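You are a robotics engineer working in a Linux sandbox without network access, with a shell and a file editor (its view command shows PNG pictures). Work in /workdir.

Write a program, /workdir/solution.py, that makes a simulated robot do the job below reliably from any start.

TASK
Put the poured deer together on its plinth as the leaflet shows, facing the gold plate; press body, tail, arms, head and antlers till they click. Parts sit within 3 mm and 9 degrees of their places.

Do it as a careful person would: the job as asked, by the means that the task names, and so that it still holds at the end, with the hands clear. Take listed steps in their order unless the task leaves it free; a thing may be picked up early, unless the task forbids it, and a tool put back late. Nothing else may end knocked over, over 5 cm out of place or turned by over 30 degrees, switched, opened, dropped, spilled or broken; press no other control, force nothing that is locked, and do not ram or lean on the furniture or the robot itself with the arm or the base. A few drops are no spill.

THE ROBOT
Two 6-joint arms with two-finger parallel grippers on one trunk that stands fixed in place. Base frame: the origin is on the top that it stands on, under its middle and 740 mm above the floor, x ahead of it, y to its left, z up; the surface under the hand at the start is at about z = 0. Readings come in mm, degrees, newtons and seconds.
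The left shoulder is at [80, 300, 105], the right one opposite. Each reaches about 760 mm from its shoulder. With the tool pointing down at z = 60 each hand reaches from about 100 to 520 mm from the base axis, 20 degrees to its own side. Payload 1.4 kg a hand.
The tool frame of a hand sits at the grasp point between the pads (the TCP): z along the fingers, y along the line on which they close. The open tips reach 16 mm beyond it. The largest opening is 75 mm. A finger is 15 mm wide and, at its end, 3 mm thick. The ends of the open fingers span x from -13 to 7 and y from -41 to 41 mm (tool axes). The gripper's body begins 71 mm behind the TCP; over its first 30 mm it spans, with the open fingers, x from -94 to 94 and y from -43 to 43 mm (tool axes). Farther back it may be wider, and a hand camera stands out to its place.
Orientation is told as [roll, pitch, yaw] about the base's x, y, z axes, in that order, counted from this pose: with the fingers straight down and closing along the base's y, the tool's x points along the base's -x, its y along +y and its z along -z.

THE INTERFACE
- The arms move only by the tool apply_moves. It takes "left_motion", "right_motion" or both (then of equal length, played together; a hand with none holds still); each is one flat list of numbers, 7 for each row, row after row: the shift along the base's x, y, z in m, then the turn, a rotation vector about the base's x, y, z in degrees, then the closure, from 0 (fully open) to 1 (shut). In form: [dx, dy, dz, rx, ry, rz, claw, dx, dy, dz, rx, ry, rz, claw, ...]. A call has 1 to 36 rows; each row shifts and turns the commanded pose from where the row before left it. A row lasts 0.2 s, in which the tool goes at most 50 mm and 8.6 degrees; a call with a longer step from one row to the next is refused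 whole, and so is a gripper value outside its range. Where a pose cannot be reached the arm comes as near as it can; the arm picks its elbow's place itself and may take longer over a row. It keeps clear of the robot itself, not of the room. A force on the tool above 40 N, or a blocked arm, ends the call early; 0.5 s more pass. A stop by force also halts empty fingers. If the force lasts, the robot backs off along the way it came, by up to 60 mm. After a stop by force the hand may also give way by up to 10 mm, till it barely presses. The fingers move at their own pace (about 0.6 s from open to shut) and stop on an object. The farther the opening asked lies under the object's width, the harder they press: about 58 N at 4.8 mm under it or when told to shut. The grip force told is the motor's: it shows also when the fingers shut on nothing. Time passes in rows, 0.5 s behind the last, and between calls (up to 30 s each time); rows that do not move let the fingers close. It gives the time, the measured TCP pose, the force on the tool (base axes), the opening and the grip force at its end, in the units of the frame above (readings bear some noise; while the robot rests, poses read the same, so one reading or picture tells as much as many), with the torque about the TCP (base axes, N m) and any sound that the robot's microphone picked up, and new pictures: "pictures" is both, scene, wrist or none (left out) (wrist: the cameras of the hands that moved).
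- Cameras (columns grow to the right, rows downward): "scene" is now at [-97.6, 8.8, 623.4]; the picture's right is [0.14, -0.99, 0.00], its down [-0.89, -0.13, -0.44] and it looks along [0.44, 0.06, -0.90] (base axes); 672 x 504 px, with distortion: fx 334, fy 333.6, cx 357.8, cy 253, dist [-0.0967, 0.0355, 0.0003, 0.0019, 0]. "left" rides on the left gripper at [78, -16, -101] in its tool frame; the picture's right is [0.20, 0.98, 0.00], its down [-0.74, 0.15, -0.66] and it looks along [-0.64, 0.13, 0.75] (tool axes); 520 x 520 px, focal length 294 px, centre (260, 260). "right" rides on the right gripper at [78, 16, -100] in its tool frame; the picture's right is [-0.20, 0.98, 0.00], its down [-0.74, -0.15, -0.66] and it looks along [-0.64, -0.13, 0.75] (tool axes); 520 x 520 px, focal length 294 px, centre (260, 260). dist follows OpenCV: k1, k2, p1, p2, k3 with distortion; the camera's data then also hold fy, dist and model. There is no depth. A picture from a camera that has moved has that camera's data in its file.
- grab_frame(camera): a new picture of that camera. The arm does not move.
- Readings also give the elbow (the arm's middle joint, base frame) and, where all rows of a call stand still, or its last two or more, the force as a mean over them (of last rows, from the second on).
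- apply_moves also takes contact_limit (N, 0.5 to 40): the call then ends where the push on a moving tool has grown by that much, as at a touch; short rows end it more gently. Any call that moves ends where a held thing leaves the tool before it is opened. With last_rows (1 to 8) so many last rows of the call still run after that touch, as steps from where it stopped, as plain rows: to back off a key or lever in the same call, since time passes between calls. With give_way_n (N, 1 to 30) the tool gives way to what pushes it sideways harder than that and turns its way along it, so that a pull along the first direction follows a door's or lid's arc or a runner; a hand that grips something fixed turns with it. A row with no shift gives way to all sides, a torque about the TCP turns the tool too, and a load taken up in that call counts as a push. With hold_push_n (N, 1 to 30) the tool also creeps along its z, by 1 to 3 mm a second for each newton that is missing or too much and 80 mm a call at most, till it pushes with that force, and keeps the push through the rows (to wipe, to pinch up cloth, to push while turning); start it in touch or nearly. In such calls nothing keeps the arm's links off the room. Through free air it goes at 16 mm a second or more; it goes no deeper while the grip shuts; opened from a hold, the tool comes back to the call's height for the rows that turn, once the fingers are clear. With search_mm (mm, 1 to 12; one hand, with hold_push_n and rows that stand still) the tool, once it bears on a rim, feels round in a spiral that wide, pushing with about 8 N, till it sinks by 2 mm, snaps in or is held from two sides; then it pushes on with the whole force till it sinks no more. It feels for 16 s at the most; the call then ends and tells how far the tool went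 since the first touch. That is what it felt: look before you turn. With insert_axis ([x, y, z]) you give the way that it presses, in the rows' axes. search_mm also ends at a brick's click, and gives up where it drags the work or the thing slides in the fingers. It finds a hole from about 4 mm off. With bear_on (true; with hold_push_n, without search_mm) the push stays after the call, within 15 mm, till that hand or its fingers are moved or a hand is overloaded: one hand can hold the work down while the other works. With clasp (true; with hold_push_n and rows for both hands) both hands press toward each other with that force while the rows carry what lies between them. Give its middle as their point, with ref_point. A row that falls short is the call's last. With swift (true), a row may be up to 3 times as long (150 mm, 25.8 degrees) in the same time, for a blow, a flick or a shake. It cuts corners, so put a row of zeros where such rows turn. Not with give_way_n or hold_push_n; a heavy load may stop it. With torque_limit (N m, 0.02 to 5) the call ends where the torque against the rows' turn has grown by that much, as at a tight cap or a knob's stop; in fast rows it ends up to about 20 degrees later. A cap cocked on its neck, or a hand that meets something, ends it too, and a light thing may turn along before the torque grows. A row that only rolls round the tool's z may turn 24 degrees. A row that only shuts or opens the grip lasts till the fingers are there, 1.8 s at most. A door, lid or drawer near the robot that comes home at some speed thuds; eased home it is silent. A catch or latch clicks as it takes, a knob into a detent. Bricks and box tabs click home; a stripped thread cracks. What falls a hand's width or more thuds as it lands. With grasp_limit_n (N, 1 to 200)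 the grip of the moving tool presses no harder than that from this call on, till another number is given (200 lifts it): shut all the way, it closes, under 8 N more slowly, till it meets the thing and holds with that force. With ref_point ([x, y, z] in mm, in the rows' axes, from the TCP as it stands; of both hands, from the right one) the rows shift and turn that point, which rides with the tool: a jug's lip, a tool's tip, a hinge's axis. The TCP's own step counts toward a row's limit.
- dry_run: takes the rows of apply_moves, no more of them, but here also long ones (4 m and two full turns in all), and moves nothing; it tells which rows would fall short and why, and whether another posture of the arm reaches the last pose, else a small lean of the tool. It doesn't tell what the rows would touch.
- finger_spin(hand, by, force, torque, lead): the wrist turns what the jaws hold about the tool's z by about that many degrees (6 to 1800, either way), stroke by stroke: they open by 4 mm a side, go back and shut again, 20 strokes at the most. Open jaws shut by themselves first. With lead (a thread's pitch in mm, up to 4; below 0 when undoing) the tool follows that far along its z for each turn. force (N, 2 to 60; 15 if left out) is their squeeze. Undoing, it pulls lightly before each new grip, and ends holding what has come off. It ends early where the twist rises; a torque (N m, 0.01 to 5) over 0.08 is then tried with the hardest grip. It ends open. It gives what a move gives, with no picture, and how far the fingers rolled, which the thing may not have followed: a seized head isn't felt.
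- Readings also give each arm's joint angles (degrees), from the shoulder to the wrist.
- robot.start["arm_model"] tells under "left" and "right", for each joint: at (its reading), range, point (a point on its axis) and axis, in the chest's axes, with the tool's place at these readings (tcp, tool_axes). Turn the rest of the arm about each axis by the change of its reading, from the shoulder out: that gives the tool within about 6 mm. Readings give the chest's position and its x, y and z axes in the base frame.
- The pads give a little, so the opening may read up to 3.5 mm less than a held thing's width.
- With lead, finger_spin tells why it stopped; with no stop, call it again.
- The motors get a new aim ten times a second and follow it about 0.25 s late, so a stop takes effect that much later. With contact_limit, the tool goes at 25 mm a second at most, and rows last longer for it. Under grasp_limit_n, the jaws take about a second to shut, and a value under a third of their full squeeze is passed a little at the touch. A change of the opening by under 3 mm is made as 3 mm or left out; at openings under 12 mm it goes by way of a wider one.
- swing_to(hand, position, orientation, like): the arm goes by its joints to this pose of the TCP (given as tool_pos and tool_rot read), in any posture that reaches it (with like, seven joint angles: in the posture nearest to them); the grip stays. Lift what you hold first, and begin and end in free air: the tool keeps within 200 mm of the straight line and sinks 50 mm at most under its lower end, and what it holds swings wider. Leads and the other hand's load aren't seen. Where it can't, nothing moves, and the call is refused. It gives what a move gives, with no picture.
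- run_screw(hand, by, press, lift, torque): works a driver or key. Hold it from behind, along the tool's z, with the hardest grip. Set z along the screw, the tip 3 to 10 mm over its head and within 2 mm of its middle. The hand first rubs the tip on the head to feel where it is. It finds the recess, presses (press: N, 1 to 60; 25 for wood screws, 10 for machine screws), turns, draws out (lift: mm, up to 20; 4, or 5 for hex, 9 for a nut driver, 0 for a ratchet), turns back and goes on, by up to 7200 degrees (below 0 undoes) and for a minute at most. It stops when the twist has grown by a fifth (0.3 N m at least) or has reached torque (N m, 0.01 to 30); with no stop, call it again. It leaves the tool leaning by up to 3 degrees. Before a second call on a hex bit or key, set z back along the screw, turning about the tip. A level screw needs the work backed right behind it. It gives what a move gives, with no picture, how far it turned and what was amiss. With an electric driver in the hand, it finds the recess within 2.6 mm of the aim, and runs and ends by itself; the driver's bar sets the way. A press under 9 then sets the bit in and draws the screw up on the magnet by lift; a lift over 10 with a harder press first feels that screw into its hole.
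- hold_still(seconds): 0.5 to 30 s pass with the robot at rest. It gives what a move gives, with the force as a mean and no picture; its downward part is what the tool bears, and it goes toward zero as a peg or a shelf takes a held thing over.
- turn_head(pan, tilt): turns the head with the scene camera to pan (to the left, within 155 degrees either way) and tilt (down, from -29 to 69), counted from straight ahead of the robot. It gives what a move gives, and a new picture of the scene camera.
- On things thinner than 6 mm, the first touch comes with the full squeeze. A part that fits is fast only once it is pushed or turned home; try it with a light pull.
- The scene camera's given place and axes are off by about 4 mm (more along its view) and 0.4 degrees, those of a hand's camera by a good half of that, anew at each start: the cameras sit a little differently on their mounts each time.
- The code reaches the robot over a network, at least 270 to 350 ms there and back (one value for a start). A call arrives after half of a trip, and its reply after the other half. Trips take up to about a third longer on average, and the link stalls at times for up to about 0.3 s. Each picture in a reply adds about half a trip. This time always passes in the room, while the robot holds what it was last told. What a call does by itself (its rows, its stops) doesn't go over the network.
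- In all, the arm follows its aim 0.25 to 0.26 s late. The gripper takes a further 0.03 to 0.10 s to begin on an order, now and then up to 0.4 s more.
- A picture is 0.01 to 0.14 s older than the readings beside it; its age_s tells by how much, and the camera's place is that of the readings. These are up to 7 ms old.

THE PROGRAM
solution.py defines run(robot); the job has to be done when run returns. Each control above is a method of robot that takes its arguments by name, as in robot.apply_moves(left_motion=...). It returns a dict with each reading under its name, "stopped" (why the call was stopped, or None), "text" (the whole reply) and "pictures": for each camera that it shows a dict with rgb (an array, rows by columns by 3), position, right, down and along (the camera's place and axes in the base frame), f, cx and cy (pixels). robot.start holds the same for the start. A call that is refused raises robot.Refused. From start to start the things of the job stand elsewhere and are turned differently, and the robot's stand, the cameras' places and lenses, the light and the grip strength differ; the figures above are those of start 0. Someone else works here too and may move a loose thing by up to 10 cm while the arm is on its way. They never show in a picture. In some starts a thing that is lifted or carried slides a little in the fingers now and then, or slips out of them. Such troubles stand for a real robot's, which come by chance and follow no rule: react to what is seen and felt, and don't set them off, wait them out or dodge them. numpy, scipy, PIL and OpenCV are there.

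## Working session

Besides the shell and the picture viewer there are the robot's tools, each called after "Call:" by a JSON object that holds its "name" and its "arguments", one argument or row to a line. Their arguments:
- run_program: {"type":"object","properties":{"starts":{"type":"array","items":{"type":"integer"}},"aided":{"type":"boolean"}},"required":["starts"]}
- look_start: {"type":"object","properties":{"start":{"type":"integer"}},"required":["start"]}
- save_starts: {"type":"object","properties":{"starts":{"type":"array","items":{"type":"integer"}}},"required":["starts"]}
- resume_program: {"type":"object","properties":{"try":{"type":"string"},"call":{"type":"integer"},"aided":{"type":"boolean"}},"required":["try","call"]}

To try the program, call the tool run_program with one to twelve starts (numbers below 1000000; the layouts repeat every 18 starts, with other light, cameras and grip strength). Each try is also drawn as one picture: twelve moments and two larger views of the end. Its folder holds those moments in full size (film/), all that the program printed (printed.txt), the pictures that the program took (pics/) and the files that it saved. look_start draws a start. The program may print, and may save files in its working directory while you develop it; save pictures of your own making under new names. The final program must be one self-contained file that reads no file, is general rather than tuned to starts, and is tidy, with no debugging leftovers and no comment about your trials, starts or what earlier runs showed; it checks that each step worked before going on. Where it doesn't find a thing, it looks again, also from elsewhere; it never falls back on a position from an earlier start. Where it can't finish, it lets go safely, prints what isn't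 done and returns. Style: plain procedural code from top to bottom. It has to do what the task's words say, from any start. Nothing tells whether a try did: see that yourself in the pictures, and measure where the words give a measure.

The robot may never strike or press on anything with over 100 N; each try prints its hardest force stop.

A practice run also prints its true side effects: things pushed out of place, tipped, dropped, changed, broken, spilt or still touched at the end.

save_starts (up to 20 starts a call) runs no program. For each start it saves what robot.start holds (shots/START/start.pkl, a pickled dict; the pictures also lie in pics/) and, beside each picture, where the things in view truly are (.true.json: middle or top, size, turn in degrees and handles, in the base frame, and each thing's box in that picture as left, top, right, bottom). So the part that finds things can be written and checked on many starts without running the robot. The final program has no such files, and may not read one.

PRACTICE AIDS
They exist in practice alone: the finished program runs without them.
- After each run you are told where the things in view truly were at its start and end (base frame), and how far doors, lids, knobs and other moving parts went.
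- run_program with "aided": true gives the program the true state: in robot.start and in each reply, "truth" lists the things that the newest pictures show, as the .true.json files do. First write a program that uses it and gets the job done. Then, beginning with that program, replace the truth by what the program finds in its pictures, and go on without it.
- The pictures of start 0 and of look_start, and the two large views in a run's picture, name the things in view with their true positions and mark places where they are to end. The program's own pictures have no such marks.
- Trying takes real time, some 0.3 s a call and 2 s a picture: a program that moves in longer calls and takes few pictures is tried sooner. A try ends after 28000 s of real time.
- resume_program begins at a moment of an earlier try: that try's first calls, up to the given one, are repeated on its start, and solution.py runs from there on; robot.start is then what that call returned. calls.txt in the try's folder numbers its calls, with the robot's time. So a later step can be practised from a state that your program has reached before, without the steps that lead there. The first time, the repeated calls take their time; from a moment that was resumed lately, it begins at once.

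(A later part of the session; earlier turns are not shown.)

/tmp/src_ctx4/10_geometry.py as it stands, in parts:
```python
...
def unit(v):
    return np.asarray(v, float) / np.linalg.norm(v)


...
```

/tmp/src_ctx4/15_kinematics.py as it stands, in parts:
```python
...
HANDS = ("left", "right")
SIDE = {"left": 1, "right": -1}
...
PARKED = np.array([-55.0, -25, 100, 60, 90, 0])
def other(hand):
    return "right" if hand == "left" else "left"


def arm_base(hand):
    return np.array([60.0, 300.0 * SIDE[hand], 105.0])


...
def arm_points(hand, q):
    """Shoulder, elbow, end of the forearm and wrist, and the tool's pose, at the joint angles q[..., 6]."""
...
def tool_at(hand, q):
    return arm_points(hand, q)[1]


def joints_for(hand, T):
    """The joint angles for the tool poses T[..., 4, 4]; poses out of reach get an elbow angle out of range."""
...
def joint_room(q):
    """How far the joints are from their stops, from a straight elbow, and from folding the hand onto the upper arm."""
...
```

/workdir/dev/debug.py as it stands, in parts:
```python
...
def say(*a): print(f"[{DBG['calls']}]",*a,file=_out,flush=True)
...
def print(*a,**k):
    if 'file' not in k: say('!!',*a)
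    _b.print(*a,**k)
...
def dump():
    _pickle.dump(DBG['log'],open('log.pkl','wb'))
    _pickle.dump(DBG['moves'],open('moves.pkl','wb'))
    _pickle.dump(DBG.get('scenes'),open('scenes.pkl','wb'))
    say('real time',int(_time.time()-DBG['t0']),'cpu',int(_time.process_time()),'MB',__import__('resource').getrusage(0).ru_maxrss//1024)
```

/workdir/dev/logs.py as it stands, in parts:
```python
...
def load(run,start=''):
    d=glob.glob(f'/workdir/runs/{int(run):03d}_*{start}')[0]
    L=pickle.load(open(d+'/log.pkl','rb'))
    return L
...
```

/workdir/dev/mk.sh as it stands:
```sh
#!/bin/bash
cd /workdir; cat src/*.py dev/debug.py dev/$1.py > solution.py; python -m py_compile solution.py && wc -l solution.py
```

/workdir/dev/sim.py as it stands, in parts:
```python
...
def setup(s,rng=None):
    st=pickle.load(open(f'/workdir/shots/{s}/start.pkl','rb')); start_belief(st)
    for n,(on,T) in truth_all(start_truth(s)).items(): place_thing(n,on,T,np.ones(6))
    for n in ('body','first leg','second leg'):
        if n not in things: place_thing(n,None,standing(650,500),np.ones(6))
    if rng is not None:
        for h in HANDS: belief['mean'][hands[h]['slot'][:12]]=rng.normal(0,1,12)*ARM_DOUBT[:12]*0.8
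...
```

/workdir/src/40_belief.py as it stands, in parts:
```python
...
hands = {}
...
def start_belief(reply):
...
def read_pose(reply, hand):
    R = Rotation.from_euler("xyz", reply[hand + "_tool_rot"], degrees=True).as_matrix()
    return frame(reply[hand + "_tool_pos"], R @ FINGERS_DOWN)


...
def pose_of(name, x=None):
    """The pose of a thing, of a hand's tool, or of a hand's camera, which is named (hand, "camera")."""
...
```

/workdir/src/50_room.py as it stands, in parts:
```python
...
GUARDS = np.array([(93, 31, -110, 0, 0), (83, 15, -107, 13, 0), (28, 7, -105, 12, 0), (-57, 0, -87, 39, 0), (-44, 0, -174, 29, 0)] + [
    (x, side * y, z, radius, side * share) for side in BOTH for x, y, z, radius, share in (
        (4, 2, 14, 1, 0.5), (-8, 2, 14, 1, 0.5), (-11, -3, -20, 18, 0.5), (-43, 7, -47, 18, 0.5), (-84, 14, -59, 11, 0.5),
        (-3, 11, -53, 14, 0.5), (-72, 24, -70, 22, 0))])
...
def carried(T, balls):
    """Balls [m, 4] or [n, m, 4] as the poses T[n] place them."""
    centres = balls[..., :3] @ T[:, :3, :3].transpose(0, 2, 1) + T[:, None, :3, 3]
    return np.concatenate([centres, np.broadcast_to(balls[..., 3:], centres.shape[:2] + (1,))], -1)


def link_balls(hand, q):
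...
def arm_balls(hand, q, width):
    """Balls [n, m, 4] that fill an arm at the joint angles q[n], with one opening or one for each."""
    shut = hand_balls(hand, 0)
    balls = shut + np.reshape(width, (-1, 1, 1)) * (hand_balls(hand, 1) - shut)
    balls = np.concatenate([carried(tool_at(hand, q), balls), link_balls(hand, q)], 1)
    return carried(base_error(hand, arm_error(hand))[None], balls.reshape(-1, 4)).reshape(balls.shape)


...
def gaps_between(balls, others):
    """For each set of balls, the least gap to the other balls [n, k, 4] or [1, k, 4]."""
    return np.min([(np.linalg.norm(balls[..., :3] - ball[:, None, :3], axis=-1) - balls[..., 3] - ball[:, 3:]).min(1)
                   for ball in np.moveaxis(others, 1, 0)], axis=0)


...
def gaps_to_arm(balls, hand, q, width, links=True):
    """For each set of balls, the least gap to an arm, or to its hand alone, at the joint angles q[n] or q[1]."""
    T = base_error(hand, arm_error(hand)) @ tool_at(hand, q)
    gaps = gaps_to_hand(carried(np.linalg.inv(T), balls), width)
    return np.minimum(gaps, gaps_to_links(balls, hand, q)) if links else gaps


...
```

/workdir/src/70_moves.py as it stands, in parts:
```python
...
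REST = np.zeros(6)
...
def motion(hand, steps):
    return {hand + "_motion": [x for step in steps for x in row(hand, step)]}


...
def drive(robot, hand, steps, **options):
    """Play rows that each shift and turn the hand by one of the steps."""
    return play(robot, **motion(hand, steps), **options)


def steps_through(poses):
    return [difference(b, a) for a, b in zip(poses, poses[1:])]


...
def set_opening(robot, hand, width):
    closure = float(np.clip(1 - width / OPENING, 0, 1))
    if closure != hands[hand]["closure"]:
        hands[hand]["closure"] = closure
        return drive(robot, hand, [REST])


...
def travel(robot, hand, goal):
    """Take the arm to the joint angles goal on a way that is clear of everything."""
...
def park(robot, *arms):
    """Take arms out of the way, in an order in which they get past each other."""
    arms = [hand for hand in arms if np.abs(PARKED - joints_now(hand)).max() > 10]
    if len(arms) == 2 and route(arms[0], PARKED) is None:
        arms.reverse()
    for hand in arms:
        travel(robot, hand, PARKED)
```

```bash
cd /workdir; cat src/90_job.py src/80_handling.py
```

```text
# ---------------------------------------------------------------- the job

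MOST_STEPS, MOST_TROUBLES = 45, 16


def is_home(name):
    if things[name]["on"] != PLACES[name][0]:
        return False
    aside, high, angle = misfit(name)
    return has_clicked(name) if kind_of(name) in CATCH else aside < 2 and high < 2 and angle < 5


def awaits_press(name):
    return things[name]["on"] == PLACES[name][0] and kind_of(name) in CATCH and sits_in_place(name)


def free_hands(robot):
    """Take both hands out of whatever they are close to."""
    for hand in HANDS:
        drive(robot, hand, [REST] * 3)
    for hand in HANDS:
        name = held_by(hand)
        if name in PLACES and (has_clicked(name) or sits_in_place(name)):
            host, place = PLACES[name]
            place_thing(name, host, place if has_clicked(name) else inverse(pose_of(host)) @ pose_of(name), LET_GO_DOUBT)
            let_go(robot, hand, things[name]["width"])
        elif not name and gaps_to_things(padded(balls_now(hand)[None]), poses_without())[0] < 4:
            back_away(robot, hand)
    for hand in filter(held_by, HANDS):
        q = joints_at(hand, np.array([raised(pose_of(hand), height) for height in range(0, 64, 4)]))
        clear = (free_gaps(hand, q, hands[hand]["width"]) > 6) | (room_at(hand, q) < 2)
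        if not clear[0]:
            glide(robot, hand, raised(pose_of(hand), 4 * np.argmax(np.r_[clear, True])), 4)


def recover(robot, name):
    """After a step has gone wrong: free the hands, and make sure of where the part and its place are."""
    free_hands(robot)
    if has_clicked(name):
        place_thing(name, *PLACES[name], SEATED_DOUBT)
        return
    park(robot, *HANDS)
    for hand in HANDS:
        if not held_by(hand):
            set_opening(robot, hand, OPENING)
    check_table(robot, name if has_fallen(name) else None)
    for thing in dict.fromkeys(("plinth", bottom_of(name))):
        if thing in ("plinth", "rack") and things[thing]["on"] is None and not confirm(robot, thing):
            seek_with_load(robot, thing)
    if things[name]["on"] in HANDS:
        add_doubt(name, HELD_DOUBT)
        if name in look(robot, things[name]["on"]):
            return
        lay_down(robot, things[name]["on"])
    fell_from = things[name].pop("fell_from", None)
    if fell_from is not None and name in PLACES and misfit(name, fell_from)[0] < 5:
        place_thing(name, PLACES[name][0], raised(PLACES[name][1], CATCH.get(kind_of(name), 0)), LET_GO_DOUBT)
    elif fell_from is not None:
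        place_thing(name, None, fell_from, FALLEN_DOUBT)
    if things[name]["on"] is None and has_fallen(name) or not confirm(robot, name):
        things[name]["fallen"] = has_fallen(name) or things[name]["on"] is not None or "lay" in things[name]
        seek(robot, name)


def carry_on(robot, name, plan):
    """Do the first stretch of a plan."""
    holder = things[name]["on"]
    if plan is None and holder in HANDS:
        lay_down(robot, holder)
        seek(robot, name)
    elif plan is None:
        raise Trouble(f"there is no way to take hold of the {name}")
    elif "shift" in plan:
        shove(robot, name, plan)
        raise Trouble(f"the {name} had to be pushed to where it can be taken hold of")
    elif "to" not in plan:
        press_home(robot, name, plan)
    elif holder not in HANDS:
        pick(robot, name, plan)
    elif plan["to"] in HANDS:
        hand_over(robot, name, plan)
    else:
        put(robot, name, plan)


def bring(robot, name):
    """Bring a part home, step by step, planning anew from what is seen after each."""
    shunned, troubles, in_a_row = [], 0, 0
    if kind_of(name) in CATCH:
        things[name]["clicks before"] = belief["clicks"]
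    for step in range(MOST_STEPS):
        plan = None
        try:
            if in_a_row:
                recover(robot, name)
            elif step == 0:
                check_table(robot)
            if is_home(name):
                place_thing(name, PLACES[name][0], PLACES[name][1] if kind_of(name) != "collar" else things[name]["pose"], SEATED_DOUBT)
                return
            plan = plan_press(name, shunned) if awaits_press(name) else plan_carry(name, shunned)
            if things[name]["on"] is None and (plan is None or in_a_row % 4 == 3):
                plan = plan_shove(name, shunned) or plan
            carry_on(robot, name, plan)
            in_a_row = 0
        except Trouble as trouble:
            print(f"{name}: {trouble}")
            shunned, troubles, in_a_row = shunned + [plan] * (plan is not None), troubles + (1 if plan else 3), in_a_row + 1
            if troubles >= MOST_TROUBLES:
                break
    raise Trouble(f"the {name} could not be brought home")


def shift_plinth(robot):
    """Move the plinth a little where the arms could hardly build on it as it stands."""
    plan = plan_plinth()
    if plan is None:
        return
    try:
        pick(robot, "plinth", plan)
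        put(robot, "plinth", plan)
    except Trouble as trouble:
        print(f"plinth: {trouble}")
        recover(robot, "plinth")
        if things["plinth"]["on"] in HANDS:
            put(robot, "plinth", plan)


def withdraw(robot):
    """Put down what the hands still hold and take them out of the way."""
    try:
        free_hands(robot)
        for hand in filter(held_by, HANDS):
            lay_down(robot, hand)
        park(robot, *HANDS)
    except Trouble as trouble:
        print(f"The hands could not be cleared: {trouble}.")


def run(robot):
    left = list(PLACES)
    try:
        survey(robot)
        shift_plinth(robot)
        while left:
            bring(robot, left[0])
            left.pop(0)
    except Trouble as trouble:
        print(f"Stopping: {trouble}.")
    withdraw(robot)
    print(f"Not done: {', '.join(left)}." if left else "The deer is put together.")
# ---------------------------------------------------------------- handling parts

GRIP_N, FULL_GRIP, TOUCH_N, WIGGLE_N, MOST_N = 40, 200, 5, 6, 35
PUSHES = (12, 17, 22, 27, 31, 35, 39, 43)
TWISTS = (0, 3, 6, 2, -2, -6, -2, 3, 0)
SEATED_DOUBT = (0.25, 0.25, 0.25, 0.7, 0.7, 1.5)
LET_GO_DOUBT = (1, 1, 1.5, 3, 3, 3)
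FEELERS = ((0, 0), (0, 0), (1.2, 0), (-1.2, 0), (0, 1.2), (0, -1.2))


def line_up(robot, hand, name, grasp, cameras):
    """Correct the pose of the open fingers round a part."""
    look(robot, *cameras)
    settle(robot, hand, pose_of(name) @ grasp, 0.7)
    if np.linalg.norm(difference(pose_of(name) @ grasp, pose_of(hand))[:3]) > 3:
        raise Trouble(f"the {hand} hand does not get round the {name}")


def reach_for(robot, hand, name, grasp, width, cameras):
    """Bring the open fingers round a part, steering by pictures."""
    open_in_the_clear(robot, hand, width + 2 * FINGER_GAP)
    add_doubt(bottom_of(name), HELD_DOUBT / 2 if things[name]["on"] in HANDS else MOVED_DOUBT)
    for back in (BACK_OFF + 45, BACK_OFF):
        q = joints_at(hand, backed(pose_of(name) @ grasp, back))
        if back == BACK_OFF or room_at(hand, q) > 3 and free_gaps(hand, q[None], hands[hand]["width"])[0] > 8:
            travel(robot, hand, q)
            expect(look(robot, *cameras), name)
    settle(robot, hand, backed(pose_of(name) @ grasp, BACK_OFF), 1.2)
    glide(robot, hand, pose_of(name) @ grasp, 7)
    line_up(robot, hand, name, grasp, cameras)


def grip(robot, hand, name, grasp, width):
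    """Shut the fingers on a part. Tells whether they feel the width that it has there; else they open again."""
    pose = inverse(pose_of(hand)) @ pose_of(name)
    hands[hand]["closure"] = 1.0
    drive(robot, hand, [REST], grasp_limit_n=GRIP_N)
    if not max(width - 5.5, 2) < hands[hand]["width"] < width + 1.7:
        set_opening(robot, hand, max(width, hands[hand]["width"]) + 2 * FINGER_GAP)
        return False
    place_thing(name, hand, frame((0, -(pose @ grasp)[1, 3], 0)) @ pose, HELD_DOUBT)
    things[name].update(width=width, fallen=False)
    return True


def take_hold(robot, hand, name, grasp, width, cameras):
    """Reach for a part and grip it, a second time where the hand has crept off as the fingers shut."""
    reach_for(robot, hand, name, grasp, width, cameras)
    aimed = pose_of(hand)
    if grip(robot, hand, name, grasp, width):
        return
    if np.linalg.norm(difference(aimed, pose_of(hand))[:3]) > 1.5:
        add_doubt(bottom_of(name), MOVED_DOUBT / 2)
        line_up(robot, hand, name, grasp, cameras)
        if grip(robot, hand, name, grasp, width):
            return
    raise Trouble(f"the fingers missed the {name}")


def let_go(robot, hand, width):
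    set_opening(robot, hand, width + 2 * FINGER_GAP)
    back_away(robot, hand)


def pick(robot, name, plan):
    hand, lift, stood = plan["hand"], lift_for(name), (things[name]["on"], things[name]["pose"])
    park(robot, other(hand))
    take_hold(robot, hand, name, plan["grasp"], plan["width"], [hand])
    start = pose_of(hand)
    glide(robot, hand, raised(start, lift + 2), 5)
    seen = look(robot, hand)
    if stood[0] == "rack" and "rack" not in seen:
        lower(robot, hand, lambda height: raised(start, height + 5))
        place_thing(name, *stood, LET_GO_DOUBT)
        let_go(robot, hand, plan["width"])
        raise Trouble(f"the rack came up with the {name}")
    expect(seen, name)


def hand_over(robot, name, plan):
    giver, taker = plan["hand"], plan["to"]
    park(robot, taker)
    travel(robot, giver, joints_at(giver, plan["pose"] @ plan["grasp"]))
    take_hold(robot, taker, name, plan["hold"], plan["span"], HANDS)
    let_go(robot, giver, plan["width"])
    expect(look(robot, *HANDS), name)


def hidden_shares(hand, name, rays):
    """For each of the rays, the share of a held part that other things or its hand hide from that side."""
    points = apply(pose_of(name), skin(name)[::len(skin(name)) // 40])
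    sight = points[None, :, None] - rays[:, None, None] * np.arange(3, 90, 3)[:, None]
    sight = np.concatenate([sight, np.zeros(sight.shape[:3] + (1,))], -1).reshape(-1, sight.shape[2], 4)
    gaps = np.minimum(gaps_to_things(sight, poses_without(name), 2), gaps_to_arm(sight, hand, joints_now(hand)[None], hands[hand]["width"]))
    return (gaps < 0).reshape(len(rays), -1).mean(1)


def post_watcher(robot, hand, name, on, poses):
    """Bring the other hand's camera to watch a part from the side while the hand goes through the poses. Gives the cameras."""
    point, own = pose_of(name)[:3, 3] - 4 * UP, pose_of((hand, "camera"))[:3, 3]
    sides = np.array([about(2, azimuth) @ about(1, dip)[:, 0] for azimuth in range(0, 360, 12) for dip in (14, 26, 40, 55)])
    hidden = hidden_shares(hand, name, sides)

    def dislike(rays):
        shunned = 2 * (rays @ unit(point - own)) ** 2 + 1.5 * (rays @ poses[0][:3, 1]) ** 2
        return from_above(22)(rays) + shunned + 5 * hidden[np.argmax(rays @ sides.T, 1)]

    q = viewing_joints(other(hand), point, 150, dislike, [name, on], [joints_at(hand, T) for T in poses])
    if q is None or route(other(hand), q) is None:
        return [hand]
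    travel(robot, other(hand), q)
    return list(HANDS)


def lower(robot, hand, goal):
    """Lower the hand through the poses goal(height) until it meets resistance. Gives the height that is left."""
    level = (pose_of(hand) - goal(0))[2, 3]
    while True:
        target = level - 12 if level > 17 else -6
        reply = drive(robot, hand, steps_along(hand, straight_line(hand, goal(target), 1.5)), contact_limit=TOUCH_N)
        before, level = level, (pose_of(hand) - goal(0))[2, 3]
        if reply["stopped"]:
            return level
        if target < 0 or level > before - 6:
            drive(robot, hand, [np.r_[0, 0, max(level - target - 2, 0), 0, 0, 0]])
            return level


def pressing_pose(hand, T, point, force, give=1):
    """The pose to ask for so that the tool, read at T, presses straight down at its point; with give 0, the pose then read.

    The joints are springs: to press with a force, each is told to go on by as much as that force bends it.
    """
    q = joints_for(hand, T)
    torques = push_torques(hand, q, point)
    return tool_at(hand, q + force * (give * torques / JOINT_SPRINGS + np.r_[0, arm_error(hand)[SAG] * torques[1:5], 0]))


def lean_on(robot, hand, point, before, after, rows, **options):
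    """Go from one state, a pose and a downward force, toward another.

    Gives the reply, the state that was reached, and how far the point then lies from where that state has it.
    """
    way = difference(after[0], before[0])
    states = [(nudged(before[0], share * way), before[1] + share * (after[1] - before[1])) for share in np.linspace(0, 1, rows + 1)]
    reply = drive(robot, hand, steps_through([pressing_pose(hand, T, point, force) for T, force in states]), **options)
    state = states[rows_played(reply, rows)]
    return reply, state, apply(hands[hand]["read"], point) - apply(pressing_pose(hand, state[0], point, state[1], 0), point)


def wiggle(robot, hand, name):
    """Twist a part that sticks at the mouth of its hole to and fro under a light push, until it sinks."""
    start, point = hands[hand]["read"], things[name]["pose"][:3, 3]
    axis, state = frame(apply(start, point)), (start, 0)
    for twist in TWISTS:
        twisted = axis @ standing(0, 0, 0, twist) @ inverse(axis) @ start
        if twist and joint_room(joints_for(hand, twisted)) < 3:
            continue
        reply, state, drift = lean_on(robot, hand, point, state, (twisted, WIGGLE_N), 3)
        if reply["stopped"]:
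            return
        if drift[2] < -2:
            break
    lean_on(robot, hand, point, state, (raised(state[0], min(drift[2], 0)), 0), 3)


def insert(robot, hand, name, goal, level, deep_enough, cameras):
    """Line a held part up over its place by pictures and lower it in; where it sticks, try again a little aside."""
    for feeler in FEELERS:
        aside = frame(pose_of(name)[:3, :2] @ feeler * (1, 1, 0))
        for _ in range(3):
            settle(robot, hand, aside @ goal(level + 3), 0.6)
            expect(look(robot, *cameras), name)
            if np.linalg.norm(difference(aside @ goal(level + 3), pose_of(hand))[:2]) < 1:
                break
        level = lower(robot, hand, lambda height: aside @ goal(height))
        if level > min(deep_enough, 5):
            wiggle(robot, hand, name)
            bottom = raised(pose_of(hand), (goal(0) - pose_of(hand))[2, 3])
            level = lower(robot, hand, lambda height: raised(bottom, height))
        if level < deep_enough:
            return
        add_doubt(name, HELD_DOUBT / 2)
        add_doubt("plinth", MOVED_DOUBT / 2)
    raise Trouble(f"the {name} does not go in")


def press(robot, hand, name):
    """Press a held part straight down in its place, harder and harder, until it clicks."""
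    park(robot, other(hand))
    start, point = hands[hand]["read"], things[name]["pose"][:3, 3]
    state, sunk = (start, 0), 0
    for force in np.unique(np.minimum(PUSHES, hardest_push(hand, joints_for(hand, start), point))):
        reply, state, drift = lean_on(robot, hand, point, state, (raised(start, -sunk), force), 5, grasp_limit_n=FULL_GRIP)
        if reply["stopped"]:
            return
        sunk = np.clip(sunk - drift[2], 0, CATCH[kind_of(name)] + 3)
        if has_clicked(name) or state[1] < force or np.hypot(*drift[:2]) > 6 or np.linalg.norm(reply[hand + "_force"]) > MOST_N:
            break
    lean_on(robot, hand, point, state, (raised(start, -sunk), 2), 10)


def has_clicked(name):
    return belief["clicks"] > things[name].get("clicks before", np.inf)


def leave(robot, hand, name, on, cameras):
    """Let go of a part that has been set down, and see how it stands."""
    width = things[name]["width"]
    add_doubt(name, HELD_DOUBT)
    if on:
        add_doubt(bottom_of(on), MOVED_DOUBT / 2)
    if has_clicked(name):
        place_thing(name, *PLACES[name], SEATED_DOUBT)
    look(robot, *cameras)
    if not has_clicked(name):
        place_thing(name, on, inverse(pose_of(on)) @ pose_of(name), LET_GO_DOUBT)
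    let_go(robot, hand, width)
    add_doubt(bottom_of(name), MOVED_DOUBT / 2)
    seen = look(robot, *cameras)
    if not has_clicked(name):
        expect(seen, name)


def put(robot, name, plan):
    """Set a held part down on the table, in the rack or in its place."""
    hand, on, pose = plan["hand"], plan["to"], plan["pose"]
    mouth = MOUTH[kind_of(name)] if on else 0
    catch = CATCH.get(kind_of(name), 0) if on and on == PLACES[name][0] else 0
    seat = PLACES[name][1] if catch else pose

    def goal(height):
        return raised(pose_of(on) @ seat, height) @ inverse(things[name]["pose"])

    park(robot, other(hand))
    add_doubt(name, HELD_DOUBT / 2)
    if on:
        add_doubt(bottom_of(on), MOVED_DOUBT)
    for height in (mouth + 45, mouth + 7):
        q = joints_at(hand, goal(height))
        if height == mouth + 7 or room_at(hand, q) > 3 and free_gaps(hand, q[None], hands[hand]["width"])[0] > 12:
            travel(robot, hand, q)
            expect(look(robot, hand), name, on)
    lowest = arm_balls(hand, joints_at(hand, goal(catch))[None], hands[hand]["width"])
    if gaps_to_things(lowest, poses_without(name))[0] < -1:
        raise Trouble(f"the {name} has slid too far in the fingers")
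    cameras = [hand]
    if on:
        cameras = post_watcher(robot, hand, name, on, [*map(goal, np.linspace(mouth + 7, 0, 3)), backed(goal(0), BACK_OFF)])
    insert(robot, hand, name, goal, mouth, catch + 2.2 if on else 5, cameras)
    if catch and np.allclose(pose, seat) and not has_clicked(name):
        press(robot, hand, name)
        cameras = [hand]
        if not has_clicked(name) and not (name in look(robot, hand) and sits_in_place(name)):
            raise Trouble(f"the {name} does not go in")
    leave(robot, hand, name, on, cameras)
    if on is None and pose[2, 2] > 0.99:
        place_thing(name, None, standing(*pose_of(name)[:2, 3], 0, heading(pose_of(name)[:3, 0])), table_doubt(name, pose, 2))


def press_home(robot, name, plan):
    """Take a new hold of a part that stands in its place, and press it."""
    hand, host = plan["hand"], things[name]["on"]
    park(robot, other(hand))
    take_hold(robot, hand, name, plan["grasp"], plan["width"], [hand])
    press(robot, hand, name)
    leave(robot, hand, name, host, [hand])
    if not has_clicked(name):
        raise Trouble(f"the {name} does not click")


def shove(robot, name, plan):
    """Push a part over the table with the fingertips."""
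    hand = plan["hand"]
    park(robot, other(hand))
    reach_for(robot, hand, name, plan["grasp"], SHOVING_WIDTH, [hand])
    start = pose_of(hand)
    drive(robot, hand, steps_along(hand, straight_line(hand, frame(plan["shift"]) @ start, 4)), contact_limit=2 * TOUCH_N)
    place_thing(name, None, frame((pose_of(hand) - start)[:3, 3] * (1, 1, 0)) @ pose_of(name), FALLEN_DOUBT)
    things[name]["fallen"] = True
    back_away(robot, hand)


def lay_down(robot, hand):
    """Set what a hand holds down on a clear spot, whichever way up it hangs."""
    name = held_by(hand)
    corners, width = apply(things[name]["pose"], SHAPES[name]["corners"]), things[name]["width"]
    park(robot, other(hand))
    for tilt, spot in product((0, 25, 50), free_spots(name)):
        T = frame((*spot, 0), tool_axes(heading(spot - arm_base(hand)[:2]), tilt))
        T = raised(T, -min(apply(T, corners)[:, 2].min(), apply(T, (0, 0, 16))[2]))
        q = joints_at(hand, np.array([raised(T, LIFT), raised(T, -6), backed(T, BACK_OFF)]))
        if room_at(hand, q).min() > 4 and free_gaps(hand, q[:1], width + 2 * FINGER_GAP)[0] > 8:
            travel(robot, hand, q[0])
            lower(robot, hand, lambda height: raised(T, height))
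            mark_fallen(name)
            let_go(robot, hand, width)
            return
    raise Trouble(f"there is no room to put the {name} down")
```

```bash
cd /workdir; cat dev/e13.py; cat dev/t16.py; sed -n 170,215p src/75_looking.py; sed -n 345,360p src/75_looking.py; sed -n 425,458p src/75_looking.py; cat dev/base.py dev/sim.py
```

```text
def run(robot):
    start_belief(robot.start); seed=int(abs(robot.start['left_tool_pos'][2]*10+robot.start['right_tool_pos'][2]*100)); rng=np.random.default_rng(seed); out=[]; t0=_time.time()
    park(robot,*HANDS); h='right' if seed%3 else 'left'; s=-SIDE[h]
    travel(robot,h,np.array([45.,10,75,40,90,0])); q0=joints_for(h,hands[h]['read']); w=(75,45,15,30)[seed%4]; set_opening(robot,h,w); drive(robot,h,[REST]*3); w=hands[h]['width']
    q0=joints_for(h,hands[h]['read']); qo=joints_for(other(h),hands[other(h)]['read'])
    def gap(Q):
        B=padded(arm_balls(h,Q,w)); return np.minimum(gaps_to_fixtures(h,B),gaps_to_arm(B,other(h),qo[None],75)-15)
    while len(out)<1500 and _time.time()-t0<900:
        kind=len(out)%4
        for _ in range(1000):
            p=[rng.uniform((20,90,5),(220,440,150)),rng.uniform((20,-170,5),(190,170,200)),rng.uniform((20,-460,5),(230,-120,200)),rng.uniform((40,100,5),(170,230,60))][kind]*(1,s,1)
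            T=frame(p,tool_axes(rng.uniform(-180,180),np.degrees(np.arccos(rng.uniform(0.1,1))))@about(2,rng.uniform(-180,180)))
            q=joints_for(h,T)
            if joint_room(q)<2: continue
            d=unit(rng.normal(size=3)+(0.5,0,0.5)); far=joints_for(h,frame(85*d)@T)
            if joint_room(far)<4: continue
            Q=np.r_[np.linspace(q0,far,8)[1:],np.linspace(far,q,30)[1:]]
            g=gap(Q[[3,4,5,6,-1]])
            if g[:4].min()>18 and g[4]<-15 and joint_room(Q).min()>2: break
        P=[hands[h]['read'],*tool_at(h,Q)]
        try: r=robot.dry_run(**motion(h,steps_through(P)))
        except robot.Refused as e: say('refused',str(e)[:100]); continue
        out.append((h,w,qo,Q,r['text']))
    _pickle.dump(out,open('probe.pkl','wb')); say(len(out),h,w)
exec(open('/workdir/dev/logs.py').read())
import re,collections
rows=[]
for f in sorted(glob.glob('/workdir/runs/032*/probe.pkl')):
    for i,(h,w,qo,Q,t) in enumerate(pickle.load(open(f,'rb'))):
        m=re.search(r'\(row (\d+): ([^;]*); short by ([\d.]+)',t)
        if m: rows.append((i%4,Q,int(m[1])-1,m[2],float(m[3]),h,w,qo))
        elif 'every row' in t: rows.append((i%4,Q,len(Q),'',0,h,w,qo))
    print(f,h,w,qo.round())
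print(collections.Counter((r[0],r[3][-12:],r[2]>7) for r in rows))
print(collections.Counter(r[4] for r in rows if 7<r[2]<36))
pickle.dump(rows,open('/workdir/dev/rows.pkl','wb'))


def look(robot, *cameras):
    """Take pictures with the hands' cameras and study them."""
    return study_with_loads(hand_views(robot, *cameras))


def expect(seen, *names):
    """Make sure that things are seen, or are hidden while what carries them is not missing."""
    for name in filter(None, names):
        if name not in seen:
            raise Trouble(f"the {name} is not where it should be")
        if not len(seen[name]) and things[name]["on"] in things:
            expect(seen, things[name]["on"])


def nearer_hand(point):
    return "left" if point[1] > 0 else "right"


def view_of(robot, point, distance, dislike, subjects=()):
    """A picture of the point from a free hand's camera, or None where neither gets a free view."""
    for hand in (nearer_hand(point), other(nearer_hand(point))):
        if held_by(hand):
            continue
        if not held_by(other(hand)):
            park(robot, other(hand))
        q = viewing_joints(hand, point, distance, dislike, subjects)
        if q is not None and route(hand, q) is not None:
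            travel(robot, hand, q)
            return hand_views(robot, hand)[hand]
    return None


def close_views(robot, name, elevations):
    """Pictures of where a thing is believed to be at the time, each from another side and from about its elevation."""
    rays = []
    for elevation in elevations:
        def dislike(options):
            return from_above(elevation)(options) + sum(4 * np.maximum(options @ ray - 0.6, 0) for ray in rays)

        point = middle_of(name, pose_of(name))
        view = view_of(robot, point, {"rack": 270, "plinth": 200}.get(name, 165), dislike, stack_on(bottom_of(name)))
        if view is None:
            return
        rays.append(unit(point - view["pose"][:3, 3]))
            things[name]["fallen"] = False
            return
    if apply(pose, SHAPES[name]["corners"])[:, 2].min() < 3:
        things[name]["lay"] = pose[2, :3]


def clues(robot, name):
    """Poses on the table near which a loose thing may be, the likeliest first, each with the picture that suggests it."""
    last = pose_of(name) if has_fallen(name) else None
    park(robot, *[hand for hand in HANDS if not held_by(hand)])
    view = scene_view(robot)
    yield from [(pose, view) for merit, pose in sightings(view, name)[:3] if merit > (0 if has_fallen(name) else LEAST_MERIT / 3)]
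    if has_fallen(name):
        yield last, None
    elif name in PLACES and backdrop or name in IN_RACK:
        return
            return
        return_to(before)


def survey(robot):
    """Find all the things, first from afar and then from close by."""
    start_belief(robot.start)
    backdrop.clear()
    take_in({hand: make_view(robot.start["pictures"][hand]) for hand in HANDS}, HANDS)
    view = make_view(robot.start["pictures"]["scene"])
    for parked in (False, True):
        place_thing("leaflet", None, sighting_of_leaflet(view)[1], np.zeros(6))
        for name in ON_TABLE:
            find_in(view, name)
        for name in IN_RACK if "rack" in things else ():
            place_thing(name, "rack", likeliest_post(view, name), POST_DOUBT)
        if not parked:
            park(robot, *HANDS)
            things.clear()
            view = scene_view(robot)
    link_arms(robot)
    for name in sorted(ON_TABLE, key=lambda name: pose_of(name)[1, 3] if name in things else np.inf):
        seek(robot, name)
    park(robot, *HANDS)
    view = scene_view(robot)
    for name in IN_RACK:
        things.pop(name, None)
    for name in IN_RACK:
        place_thing(name, "rack", likeliest_post(view, name), POST_DOUBT)
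    for name in IN_RACK:
        seek(robot, name)
    park(robot, *HANDS)
    view = scene_view(robot)
    backdrop.update(rgb=view["rgb"], open=cv2.erode(open_pixels(view, pieces_without("leaflet")), np.ones((9, 9), np.uint8)))
import pickle,sys,json,time,glob,os
for f in sorted(glob.glob('/workdir/src/*.py')): exec(compile(open(f).read(),f,'exec'))
exec(open('/workdir/dev/util.py').read())
np.set_printoptions(precision=2, suppress=True, linewidth=180)
exec(open('/workdir/dev/base.py').read())
def walk(name,rng,noise=1.0):
    """follow plans with noisy grasps; returns text"""
    txt=''; shunned=[]
    def jit(): return rng.normal(0,1,6)*(0.5,0.1,0.5,0.6,1.0,0.6)*noise
    for k in range(12):
        t0=time.time(); p=plan_carry(name,shunned); dt=time.time()-t0
        if p is None: return txt+' FAIL'
        ti=lambda P:int(angle_between((P@p['grasp'])[:3,2],-UP))
        if dt>25: txt+=f'[{dt:.0f}s]'
        if things[name]['on'] not in HANDS:
            txt+=f" ({p['cost']:.0f}){p['hand'][0].upper()}{ti(pose_of(name))}"
            place_thing(name,p['hand'],nudged(inverse(p['grasp']),jit()),np.ones(6)); things[name]['width']=p['width']; continue
        if p['to'] in HANDS:
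            place_thing(name,p['to'],nudged(inverse(p['hold']),jit()),np.ones(6)); things[name]['width']=p['span']; txt+='>'+p['to'][0].upper(); continue
        done=p['to']==PLACES[name][0]
        txt+=f">{'' if done else (p['to'] or 'table')[0]}{ti(pose_of(p['to'])@p['pose'])}"+('^' if done and p['pose'][2,3]>PLACES[name][1][2,3]+1 else '')
        place_thing(name,p['to'],p['pose'],np.ones(6))
        if done:
            if txt[-1]=='^' and kind_of(name) in CATCH:
                p=plan_press(name,[]); txt+=' NOPRESS' if p is None else f" p{p['hand'][0].upper()}{ti(pose_of(name))}({p['cost']:.0f})"
            return txt
    return txt+' LOOP'
def setup(s,rng=None):
    st=pickle.load(open(f'/workdir/shots/{s}/start.pkl','rb')); start_belief(st)
    for n,(on,T) in truth_all(start_truth(s)).items(): place_thing(n,on,T,np.ones(6))
    for n in ('body','first leg','second leg'):
        if n not in things: place_thing(n,None,standing(650,500),np.ones(6))
    if rng is not None:
        for h in HANDS: belief['mean'][hands[h]['slot'][:12]]=rng.normal(0,1,12)*ARM_DOUBT[:12]*0.8
if __name__=='__main__':
  for s in map(int,sys.argv[2:]):
    rng=np.random.default_rng(s+100*int(sys.argv[1])); setup(s,rng); line=[]; t0=time.time()
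    c0=assembly_cost(pose_of('plinth')); p=plan_plinth(); head=f'{c0:.0f}'
    if p: head+=f"->{assembly_cost(p['pose']):.0f} {difference(p['pose'],pose_of('plinth'))[[0,1,5]].round()} {int(time.time()-t0)}s"; place_thing('plinth',None,p['pose'],np.ones(6))
    for name in PLACES:
        if name in things and pose_of(name)[0,3]!=650: line.append(''.join(w[:2] for w in name.split())+walk(name,rng))
        place_thing(name,*PLACES[name],np.ones(6))
    print(s,head,'|'.join(line),int(time.time()-t0),flush=True)
```

View /workdir/runs/034_start128/film.png

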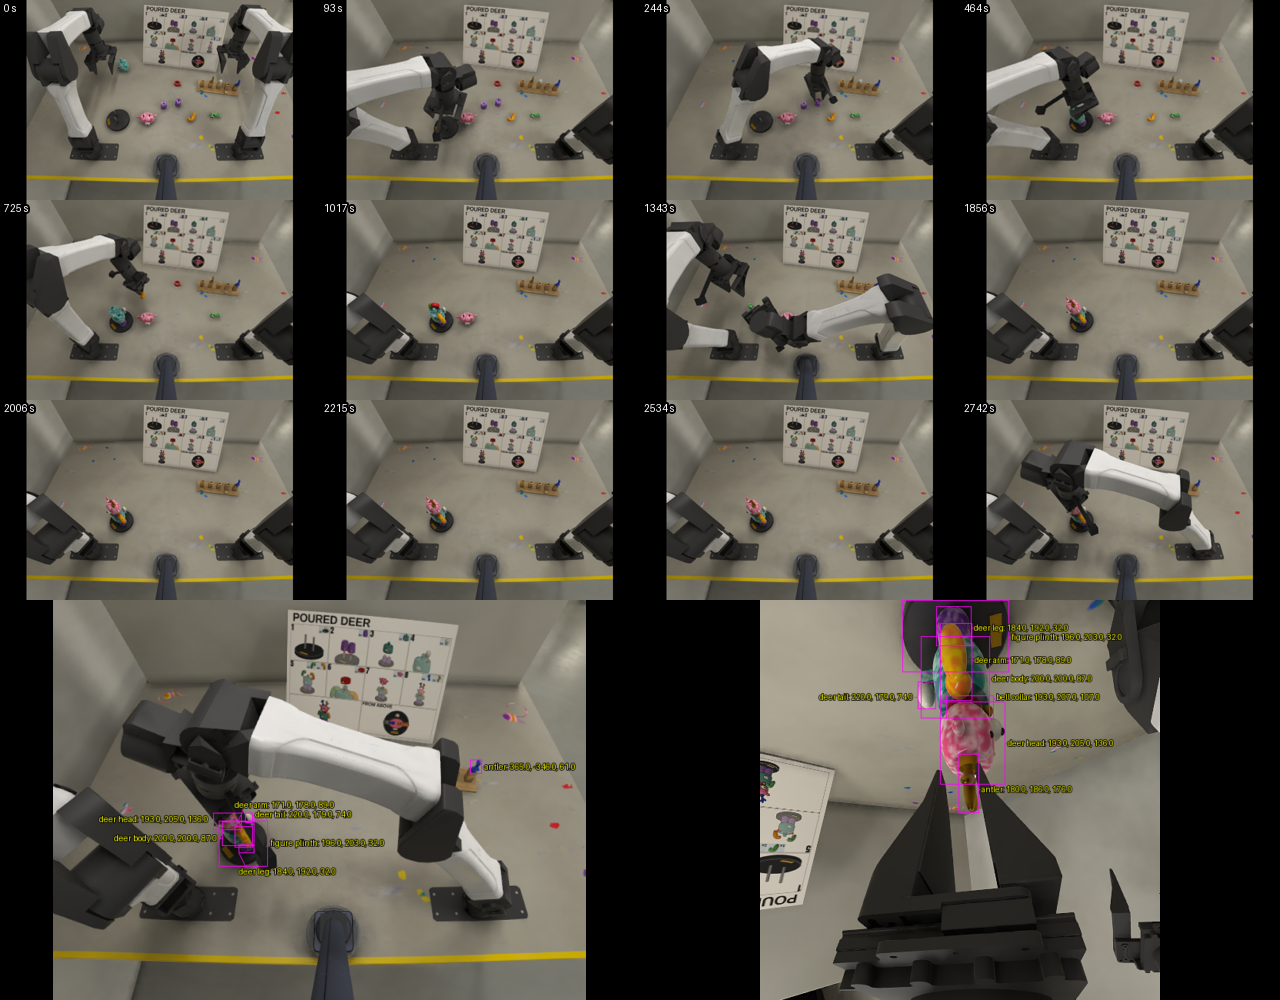

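```bash
cd /workdir; export OMP_NUM_THREADS=1 OPENBLAS_NUM_THREADS=1; cat > dev/t31.py <<'E'
exec(open('/workdir/dev/sim.py').read().split("if __name__")[0])
Q=[]
for d in sorted(glob.glob('runs/03[134]_*')):
    if not os.path.exists(d+'/moves.pkl'): continue
    for c,k,kw,r in pickle.load(open(d+'/moves.pkl','rb')):
        for h in HANDS:
            if h+'_motion' in kw and h+'_tool_pos' in r:
                q=joints_for(h,read_pose(r,h))
                if q[0]>62: Q.append(q)
Q=np.array(Q); Q=Q[np.unique((Q/4).round(),axis=0,return_index=True)[1]]; print(len(Q))
Q=np.r_[Q,Q+(4,0,0,0,0,0)]
g=(GUARDS[:,:4]+30*GUARDS[:,4:]*(0,1,0,0))
B=np.concatenate([carried(tool_at('right',Q),g),link_balls('right',Q)[:,3:]],1)
P=[]
for s in range(18):
    setup(s); P+=[pose_of(n)[:3,3] for n in things if n!='leaflet' and pose_of(n)[0,3]!=650]
P=np.array(P); print(P.min(0),P.max(0))
grid=np.array(list(product(range(100,560,20),range(100,560,20),[20])),float)
cam=np.array([-97.6,8.8,623.4])
def hid(q):
    A=arm_balls('left',q[None],75)[0]; d=unit(grid-cam) if False else (grid-cam)/np.linalg.norm(grid-cam,axis=1)[:,None]
    v=A[:,:3]-cam; t=d@v.T; dist=np.sqrt(np.maximum((v**2).sum(1)-t**2,0))
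    return (dist<A[:,3]).any(1)
def info(q):
    K=link_balls('left',q[None]); K[:,4:,3]+=14
    g=np.minimum(gaps_between(B,K),gaps_to_arm(B,'left',q[None],75,links=False))
    A=arm_balls('left',q[None],75)[0]; pts,T=arm_points('left',q)
    return g,(670-A[:,1]-A[:,3]).min(),np.hypot(*(pts[3]-arm_base('left'))[:2]),T[:3,3],joint_room(q),hid(q).mean(),(A[:,2]-A[:,3])[:-10].min()
def show(q):
    g,wall,out,tcp,room,h,low=info(q); print(q.round(),np.percentile(g,[0,1,5,10,25]).round(),'wall %.0f out %.0f room %.0f hid %.3f low %.0f'%(wall,out,room,h,low),tcp.round())
def cost(q):
    g,wall,out,tcp,room,h,low=info(q)
    return (np.maximum(70-g,0)**2).mean()/10+max(45-wall,0)*3+max(150-out,0)+3*max(12-room,0)+200*h+max(170-low,0)
show(PARKED)
from scipy.optimize import differential_evolution
for seed in range(3):
    r=differential_evolution(cost,[(-90,0),(-50,40),(35,130),(0,78),(35,145),(-100,100)],seed=seed,maxiter=25,popsize=10,polish=False); print(round(r.fun,1)); show(r.x)
E
time python dev/t31.py
```

```text
936
[ 113.08 -408.75    0.  ] [525.58 503.44  44.  ]
[-55. -25. 100.  60.  90.   0.] [-13.  -8.  13.  24.  56.] wall 99 out 182 room 28 hid 0.168 low 250 [214. 520. 265.]
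5.3
[ -3. -50.  57.   6.  54. -20.] [ 16.  40.  59.  71. 104.] wall 324 out 197 room 17 hid 0.008 low 555 [-61. 207. 728.]
5.3
[ -0. -50.  57.  16.  63.  -6.] [ 16.  41.  61.  72. 104.] wall 315 out 181 room 17 hid 0.009 low 552 [-21. 229. 714.]
5.3
[ -0. -50.  50.   2. 133. -17.] [ 17.  41.  61.  72. 105.] wall 208 out 239 room 14 hid 0.009 low 552 [-133.  422.  705.]
real	3m21.681s
user	3m21.261s
sys	0m0.136s
```

```bash
cd /workdir; export OMP_NUM_THREADS=1 OPENBLAS_NUM_THREADS=1; sed -i "s/np.hypot(\*(pts\[3\]-arm_base('left'))\[:2\])/(pts[3]-arm_base('left'))@about(2,-q[0])[:,0]/" dev/t31.py; sed -i 's/for seed in range(3)/for seed in map(int,sys.argv[1:])/' dev/t31.py; (python dev/t31.py 0 1 > /tmp/a.txt &) ; python dev/t31.py 2 3; sleep 5; cat /tmp/a.txt
```

```text
936
[ 113.08 -408.75    0.  ] [525.58 503.44  44.  ]
[-55. -25. 100.  60.  90.   0.] [-13.  -8.  13.  24.  56.] wall 99 out 182 room 28 hid 0.168 low 250 [214. 520. 265.]
22.8
[ -2. -30.  93.  20. 108. -87.] [ 1. 24. 39. 51. 80.] wall 210 out 151 room 31 hid 0.045 low 456 [352. 402. 523.]
23.2
[ -6. -31.  96.  11. 102. -93.] [ 1. 23. 37. 50. 80.] wall 196 out 150 room 25 hid 0.043 low 466 [348. 410. 548.]
936
[ 113.08 -408.75    0.  ] [525.58 503.44  44.  ]
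[-55. -25. 100.  60.  90.   0.] [-13.  -8.  13.  24.  56.] wall 99 out 182 room 28 hid 0.168 low 250 [214. 520. 265.]
22.6
[ -1. -30.  93.  25. 103. -46.] [ 1. 24. 39. 52. 81.] wall 258 out 150 room 35 hid 0.045 low 386 [365. 373. 479.]
22.4
[ -3. -30.  92.  23.  81. -42.] [ 1. 24. 39. 52. 81.] wall 280 out 150 room 35 hid 0.045 low 389 [381. 316. 489.]
```

```bash
cd /workdir; cat dev/full.py; sed -n 1,60p dev/debug.py; cat > dev/e14.py <<'E'
def run(robot):
    start_belief(robot.start); seed=int(abs(robot.start['left_tool_pos'][2]*10+robot.start['right_tool_pos'][2]*100)); rng=np.random.default_rng(seed); out=[]; t0=_time.time()
    park(robot,*HANDS); h='right' if seed%2 else 'left'; o=other(h)
    for pose in (PARKED,(-8,-30,92,20,110,-80),(-60,0,80,80,90,0),(10,-10,90,50,70,40)):
        travel(robot,h,np.array([35.,-10,85,50,90,0])); travel(robot,o,np.array(pose,float))
        w=rng.choice((60,30,15)); set_opening(robot,h,w); drive(robot,h,[REST]*3); w=hands[h]['width']
        q0=joints_for(h,hands[h]['read']); qo=joints_for(o,hands[o]['read']); t0=_time.time(); n=0
        def gap(Q):
            g=(GUARDS[:,:4]+w*GUARDS[:,4:]*(0,1,0,0))*(1,-SIDE[h],1,1)
            B=np.concatenate([carried(tool_at(h,Q),g),link_balls(h,Q)[:,3:]],1); return gaps_to_arm(B,o,qo[None],75)
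        while n<330 and _time.time()-t0<250:
            Qs=rng.uniform((45,-10,30,-20,30,-110),(105,70,130,85,150,110),(3000,6)); g=gap(Qs)
            Qs=Qs[(g<-8)&(g>-25)&(joint_room(Qs)>4)&(tool_at(h,Qs)[:,2,3]>40)&(tool_at(h,Qs)[:,2,2]<0.1)]
            for q in Qs[:40]:
                far=q+(-13,0,0,0,0,0)+rng.normal(0,3,6)
                if joint_room(far)<4: continue
                Q=np.r_[np.linspace(q0,far,8)[1:],np.linspace(far,q,30)[1:]]
                if gap(Q[:7]).min()<40 or joint_room(Q).min()<2: continue
                P=[hands[h]['read'],*tool_at(h,Q)]
                try: r=robot.dry_run(**motion(h,steps_through(P)))
                except robot.Refused as e: say('refused',str(e)[:100]); continue
                out.append((h,w,qo,Q,r['text'])); n+=1
        say(n,h,w,qo.round())
    _pickle.dump(out,open('probe.pkl','wb'))
E
dev/mk.sh e14
```

```text
_run=run
def run(robot):
    try: _run(_Spy(robot))
    except Exception: say(_tb.format_exc()); raise
    finally: dump()
# ---- development hooks
import pickle as _pickle, time as _time, copy as _copy, traceback as _tb
np.set_printoptions(precision=1, suppress=True, linewidth=200)
DBG={'calls':0,'truth':[], 'log':[], 'reply':None,'t0':_time.time()}
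_out=open('out.txt','w')
def say(*a): print(f"[{DBG['calls']}]",*a,file=_out,flush=True)
import builtins as _b
def print(*a,**k):
    if 'file' not in k: say('!!',*a)
    _b.print(*a,**k)
class _Spy:
    def __init__(s,robot): s._r=robot; s.start=robot.start; s.Refused=robot.Refused
    def __getattr__(s,k):
        f=getattr(s._r,k)
        def g(**kw):
            r=f(**kw); DBG['calls']+=1
            if k=='apply_moves': DBG['reply']=r
            DBG.setdefault('moves',[]).append((DBG['calls'],k,kw,{a:b for a,b in r.items() if a not in ('pictures',)}))
            if r.get('truth'): DBG['truth']=r['truth']
            for c,p in (r.get('pictures') or {}).items(): DBG.setdefault('pics',{})[c]=(DBG['calls'],{a:(cv2.imencode('.png',b)[1] if a=='rgb' else b) for a,b in p.items()})
            extra=[l for l in r['text'].split('\n') if not l.startswith(('truth','The true','picture','left_','right_','time_s','chest','head pan','left joints','right joints','stops so far')) and l.strip()]
            txt=' | '.join(extra).replace('the force on the tool changed by as much as was asked; the commanded pose now lies on the row\'s line, as far along as the tool got','touch')
            if k!='grab_frame' and txt : say('  ~',txt[:200])
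            return r
        return g
def snapshot(): return _copy.deepcopy((things,hands,belief))
def restore(s):
    for a,b in zip((things,hands,belief),_copy.deepcopy(s)): a.clear(); a.update(b)
def short(n): return n if n in HANDS else ''.join(w[:2] for w in n.split()) if ' ' in n else n[:4]
def _slim(s):
    s[2]['cov']=s[2]['cov'].astype(np.float64); return s
def hook(name,before=None,after=None):
    f=globals()[name]
    def g(*a,**k):
        x=before(*a,**k) if before else None
        r=f(*a,**k)
        if after: after(r,x,*a,**k)
        return r
    globals()[name]=g
def _after_study(met,before,views,*a,**k):
    if DBG.get('replay') or a: return
    DBG['log'].append({'call':DBG['calls'],'pics':{h:DBG['pics'][h] for h in views},'before':before,'after':snapshot(),'truth':DBG['truth'],'met':met})
    say('look',''.join(h[0] for h in views),' '.join(f'{short(n)}:{100*s.mean():.0f}' for n,s in met.items() if len(s)))
hook('study',lambda *a,**k:snapshot(),_after_study)
def _plan(p,t,name,shunned):
    if p is None: say('plan',name,None); return
    tilt=lambda P:int(angle_between((P@p['grasp'])[:3,2],-UP))
    say('plan',name,p['hand'],'to',p.get('to','PRESS'),round(p['cost'],1),'pad',apply(p['grasp'],(-1,0,9)).round(0),'tilt',tilt(pose_of(name)),
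        tilt(pose_of(p['to'])@p['pose']) if p.get('to','left') not in HANDS else '',f'{_time.process_time()-t:.0f}s')
for _n in ('plan_carry','plan_press'): hook(_n,lambda *a:_time.process_time(),_plan)
hook('plan_shove',None,lambda p,x,name,shunned:say('plan_shove',name,p and (p['hand'],p['shift'],round(p['cost'],1))))
def _F(hand): return DBG['reply'].get(hand+'_force')
hook('lower',lambda robot,hand,goal:say('above',difference(pose_of(hand),goal(0))),lambda r,x,robot,hand,goal:say('down',difference(pose_of(hand),goal(0)),'F',_F(hand)))
hook('grip',lambda robot,hand,name,grasp,width:difference(pose_of(hand),pose_of(name)@grasp),lambda r,x,robot,hand,name,grasp,width:say('grip',name,x,round(width,1),hands[hand]['width']))
def _after_lean(r,x,robot,hand,point,before,after,rows,**k):
    say('  lean',round(float(after[1])),'F',r[0].get(hand+'_force'),'w',hands[hand]['width'],'drift',r[2],'moved',difference(pose_of(hand),DBG['p0']))
hook('lean_on',None,_after_lean)
for _n in ('press','wiggle'): hook(_n,lambda robot,hand,name:DBG.update(p0=pose_of(hand)))
def _after_take(met,x,views,names):
    if len(names)==1 and len(views)==2 and 'link_arms' in [f.name for f in _tb.extract_stack()]:
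2967 solution.py
```

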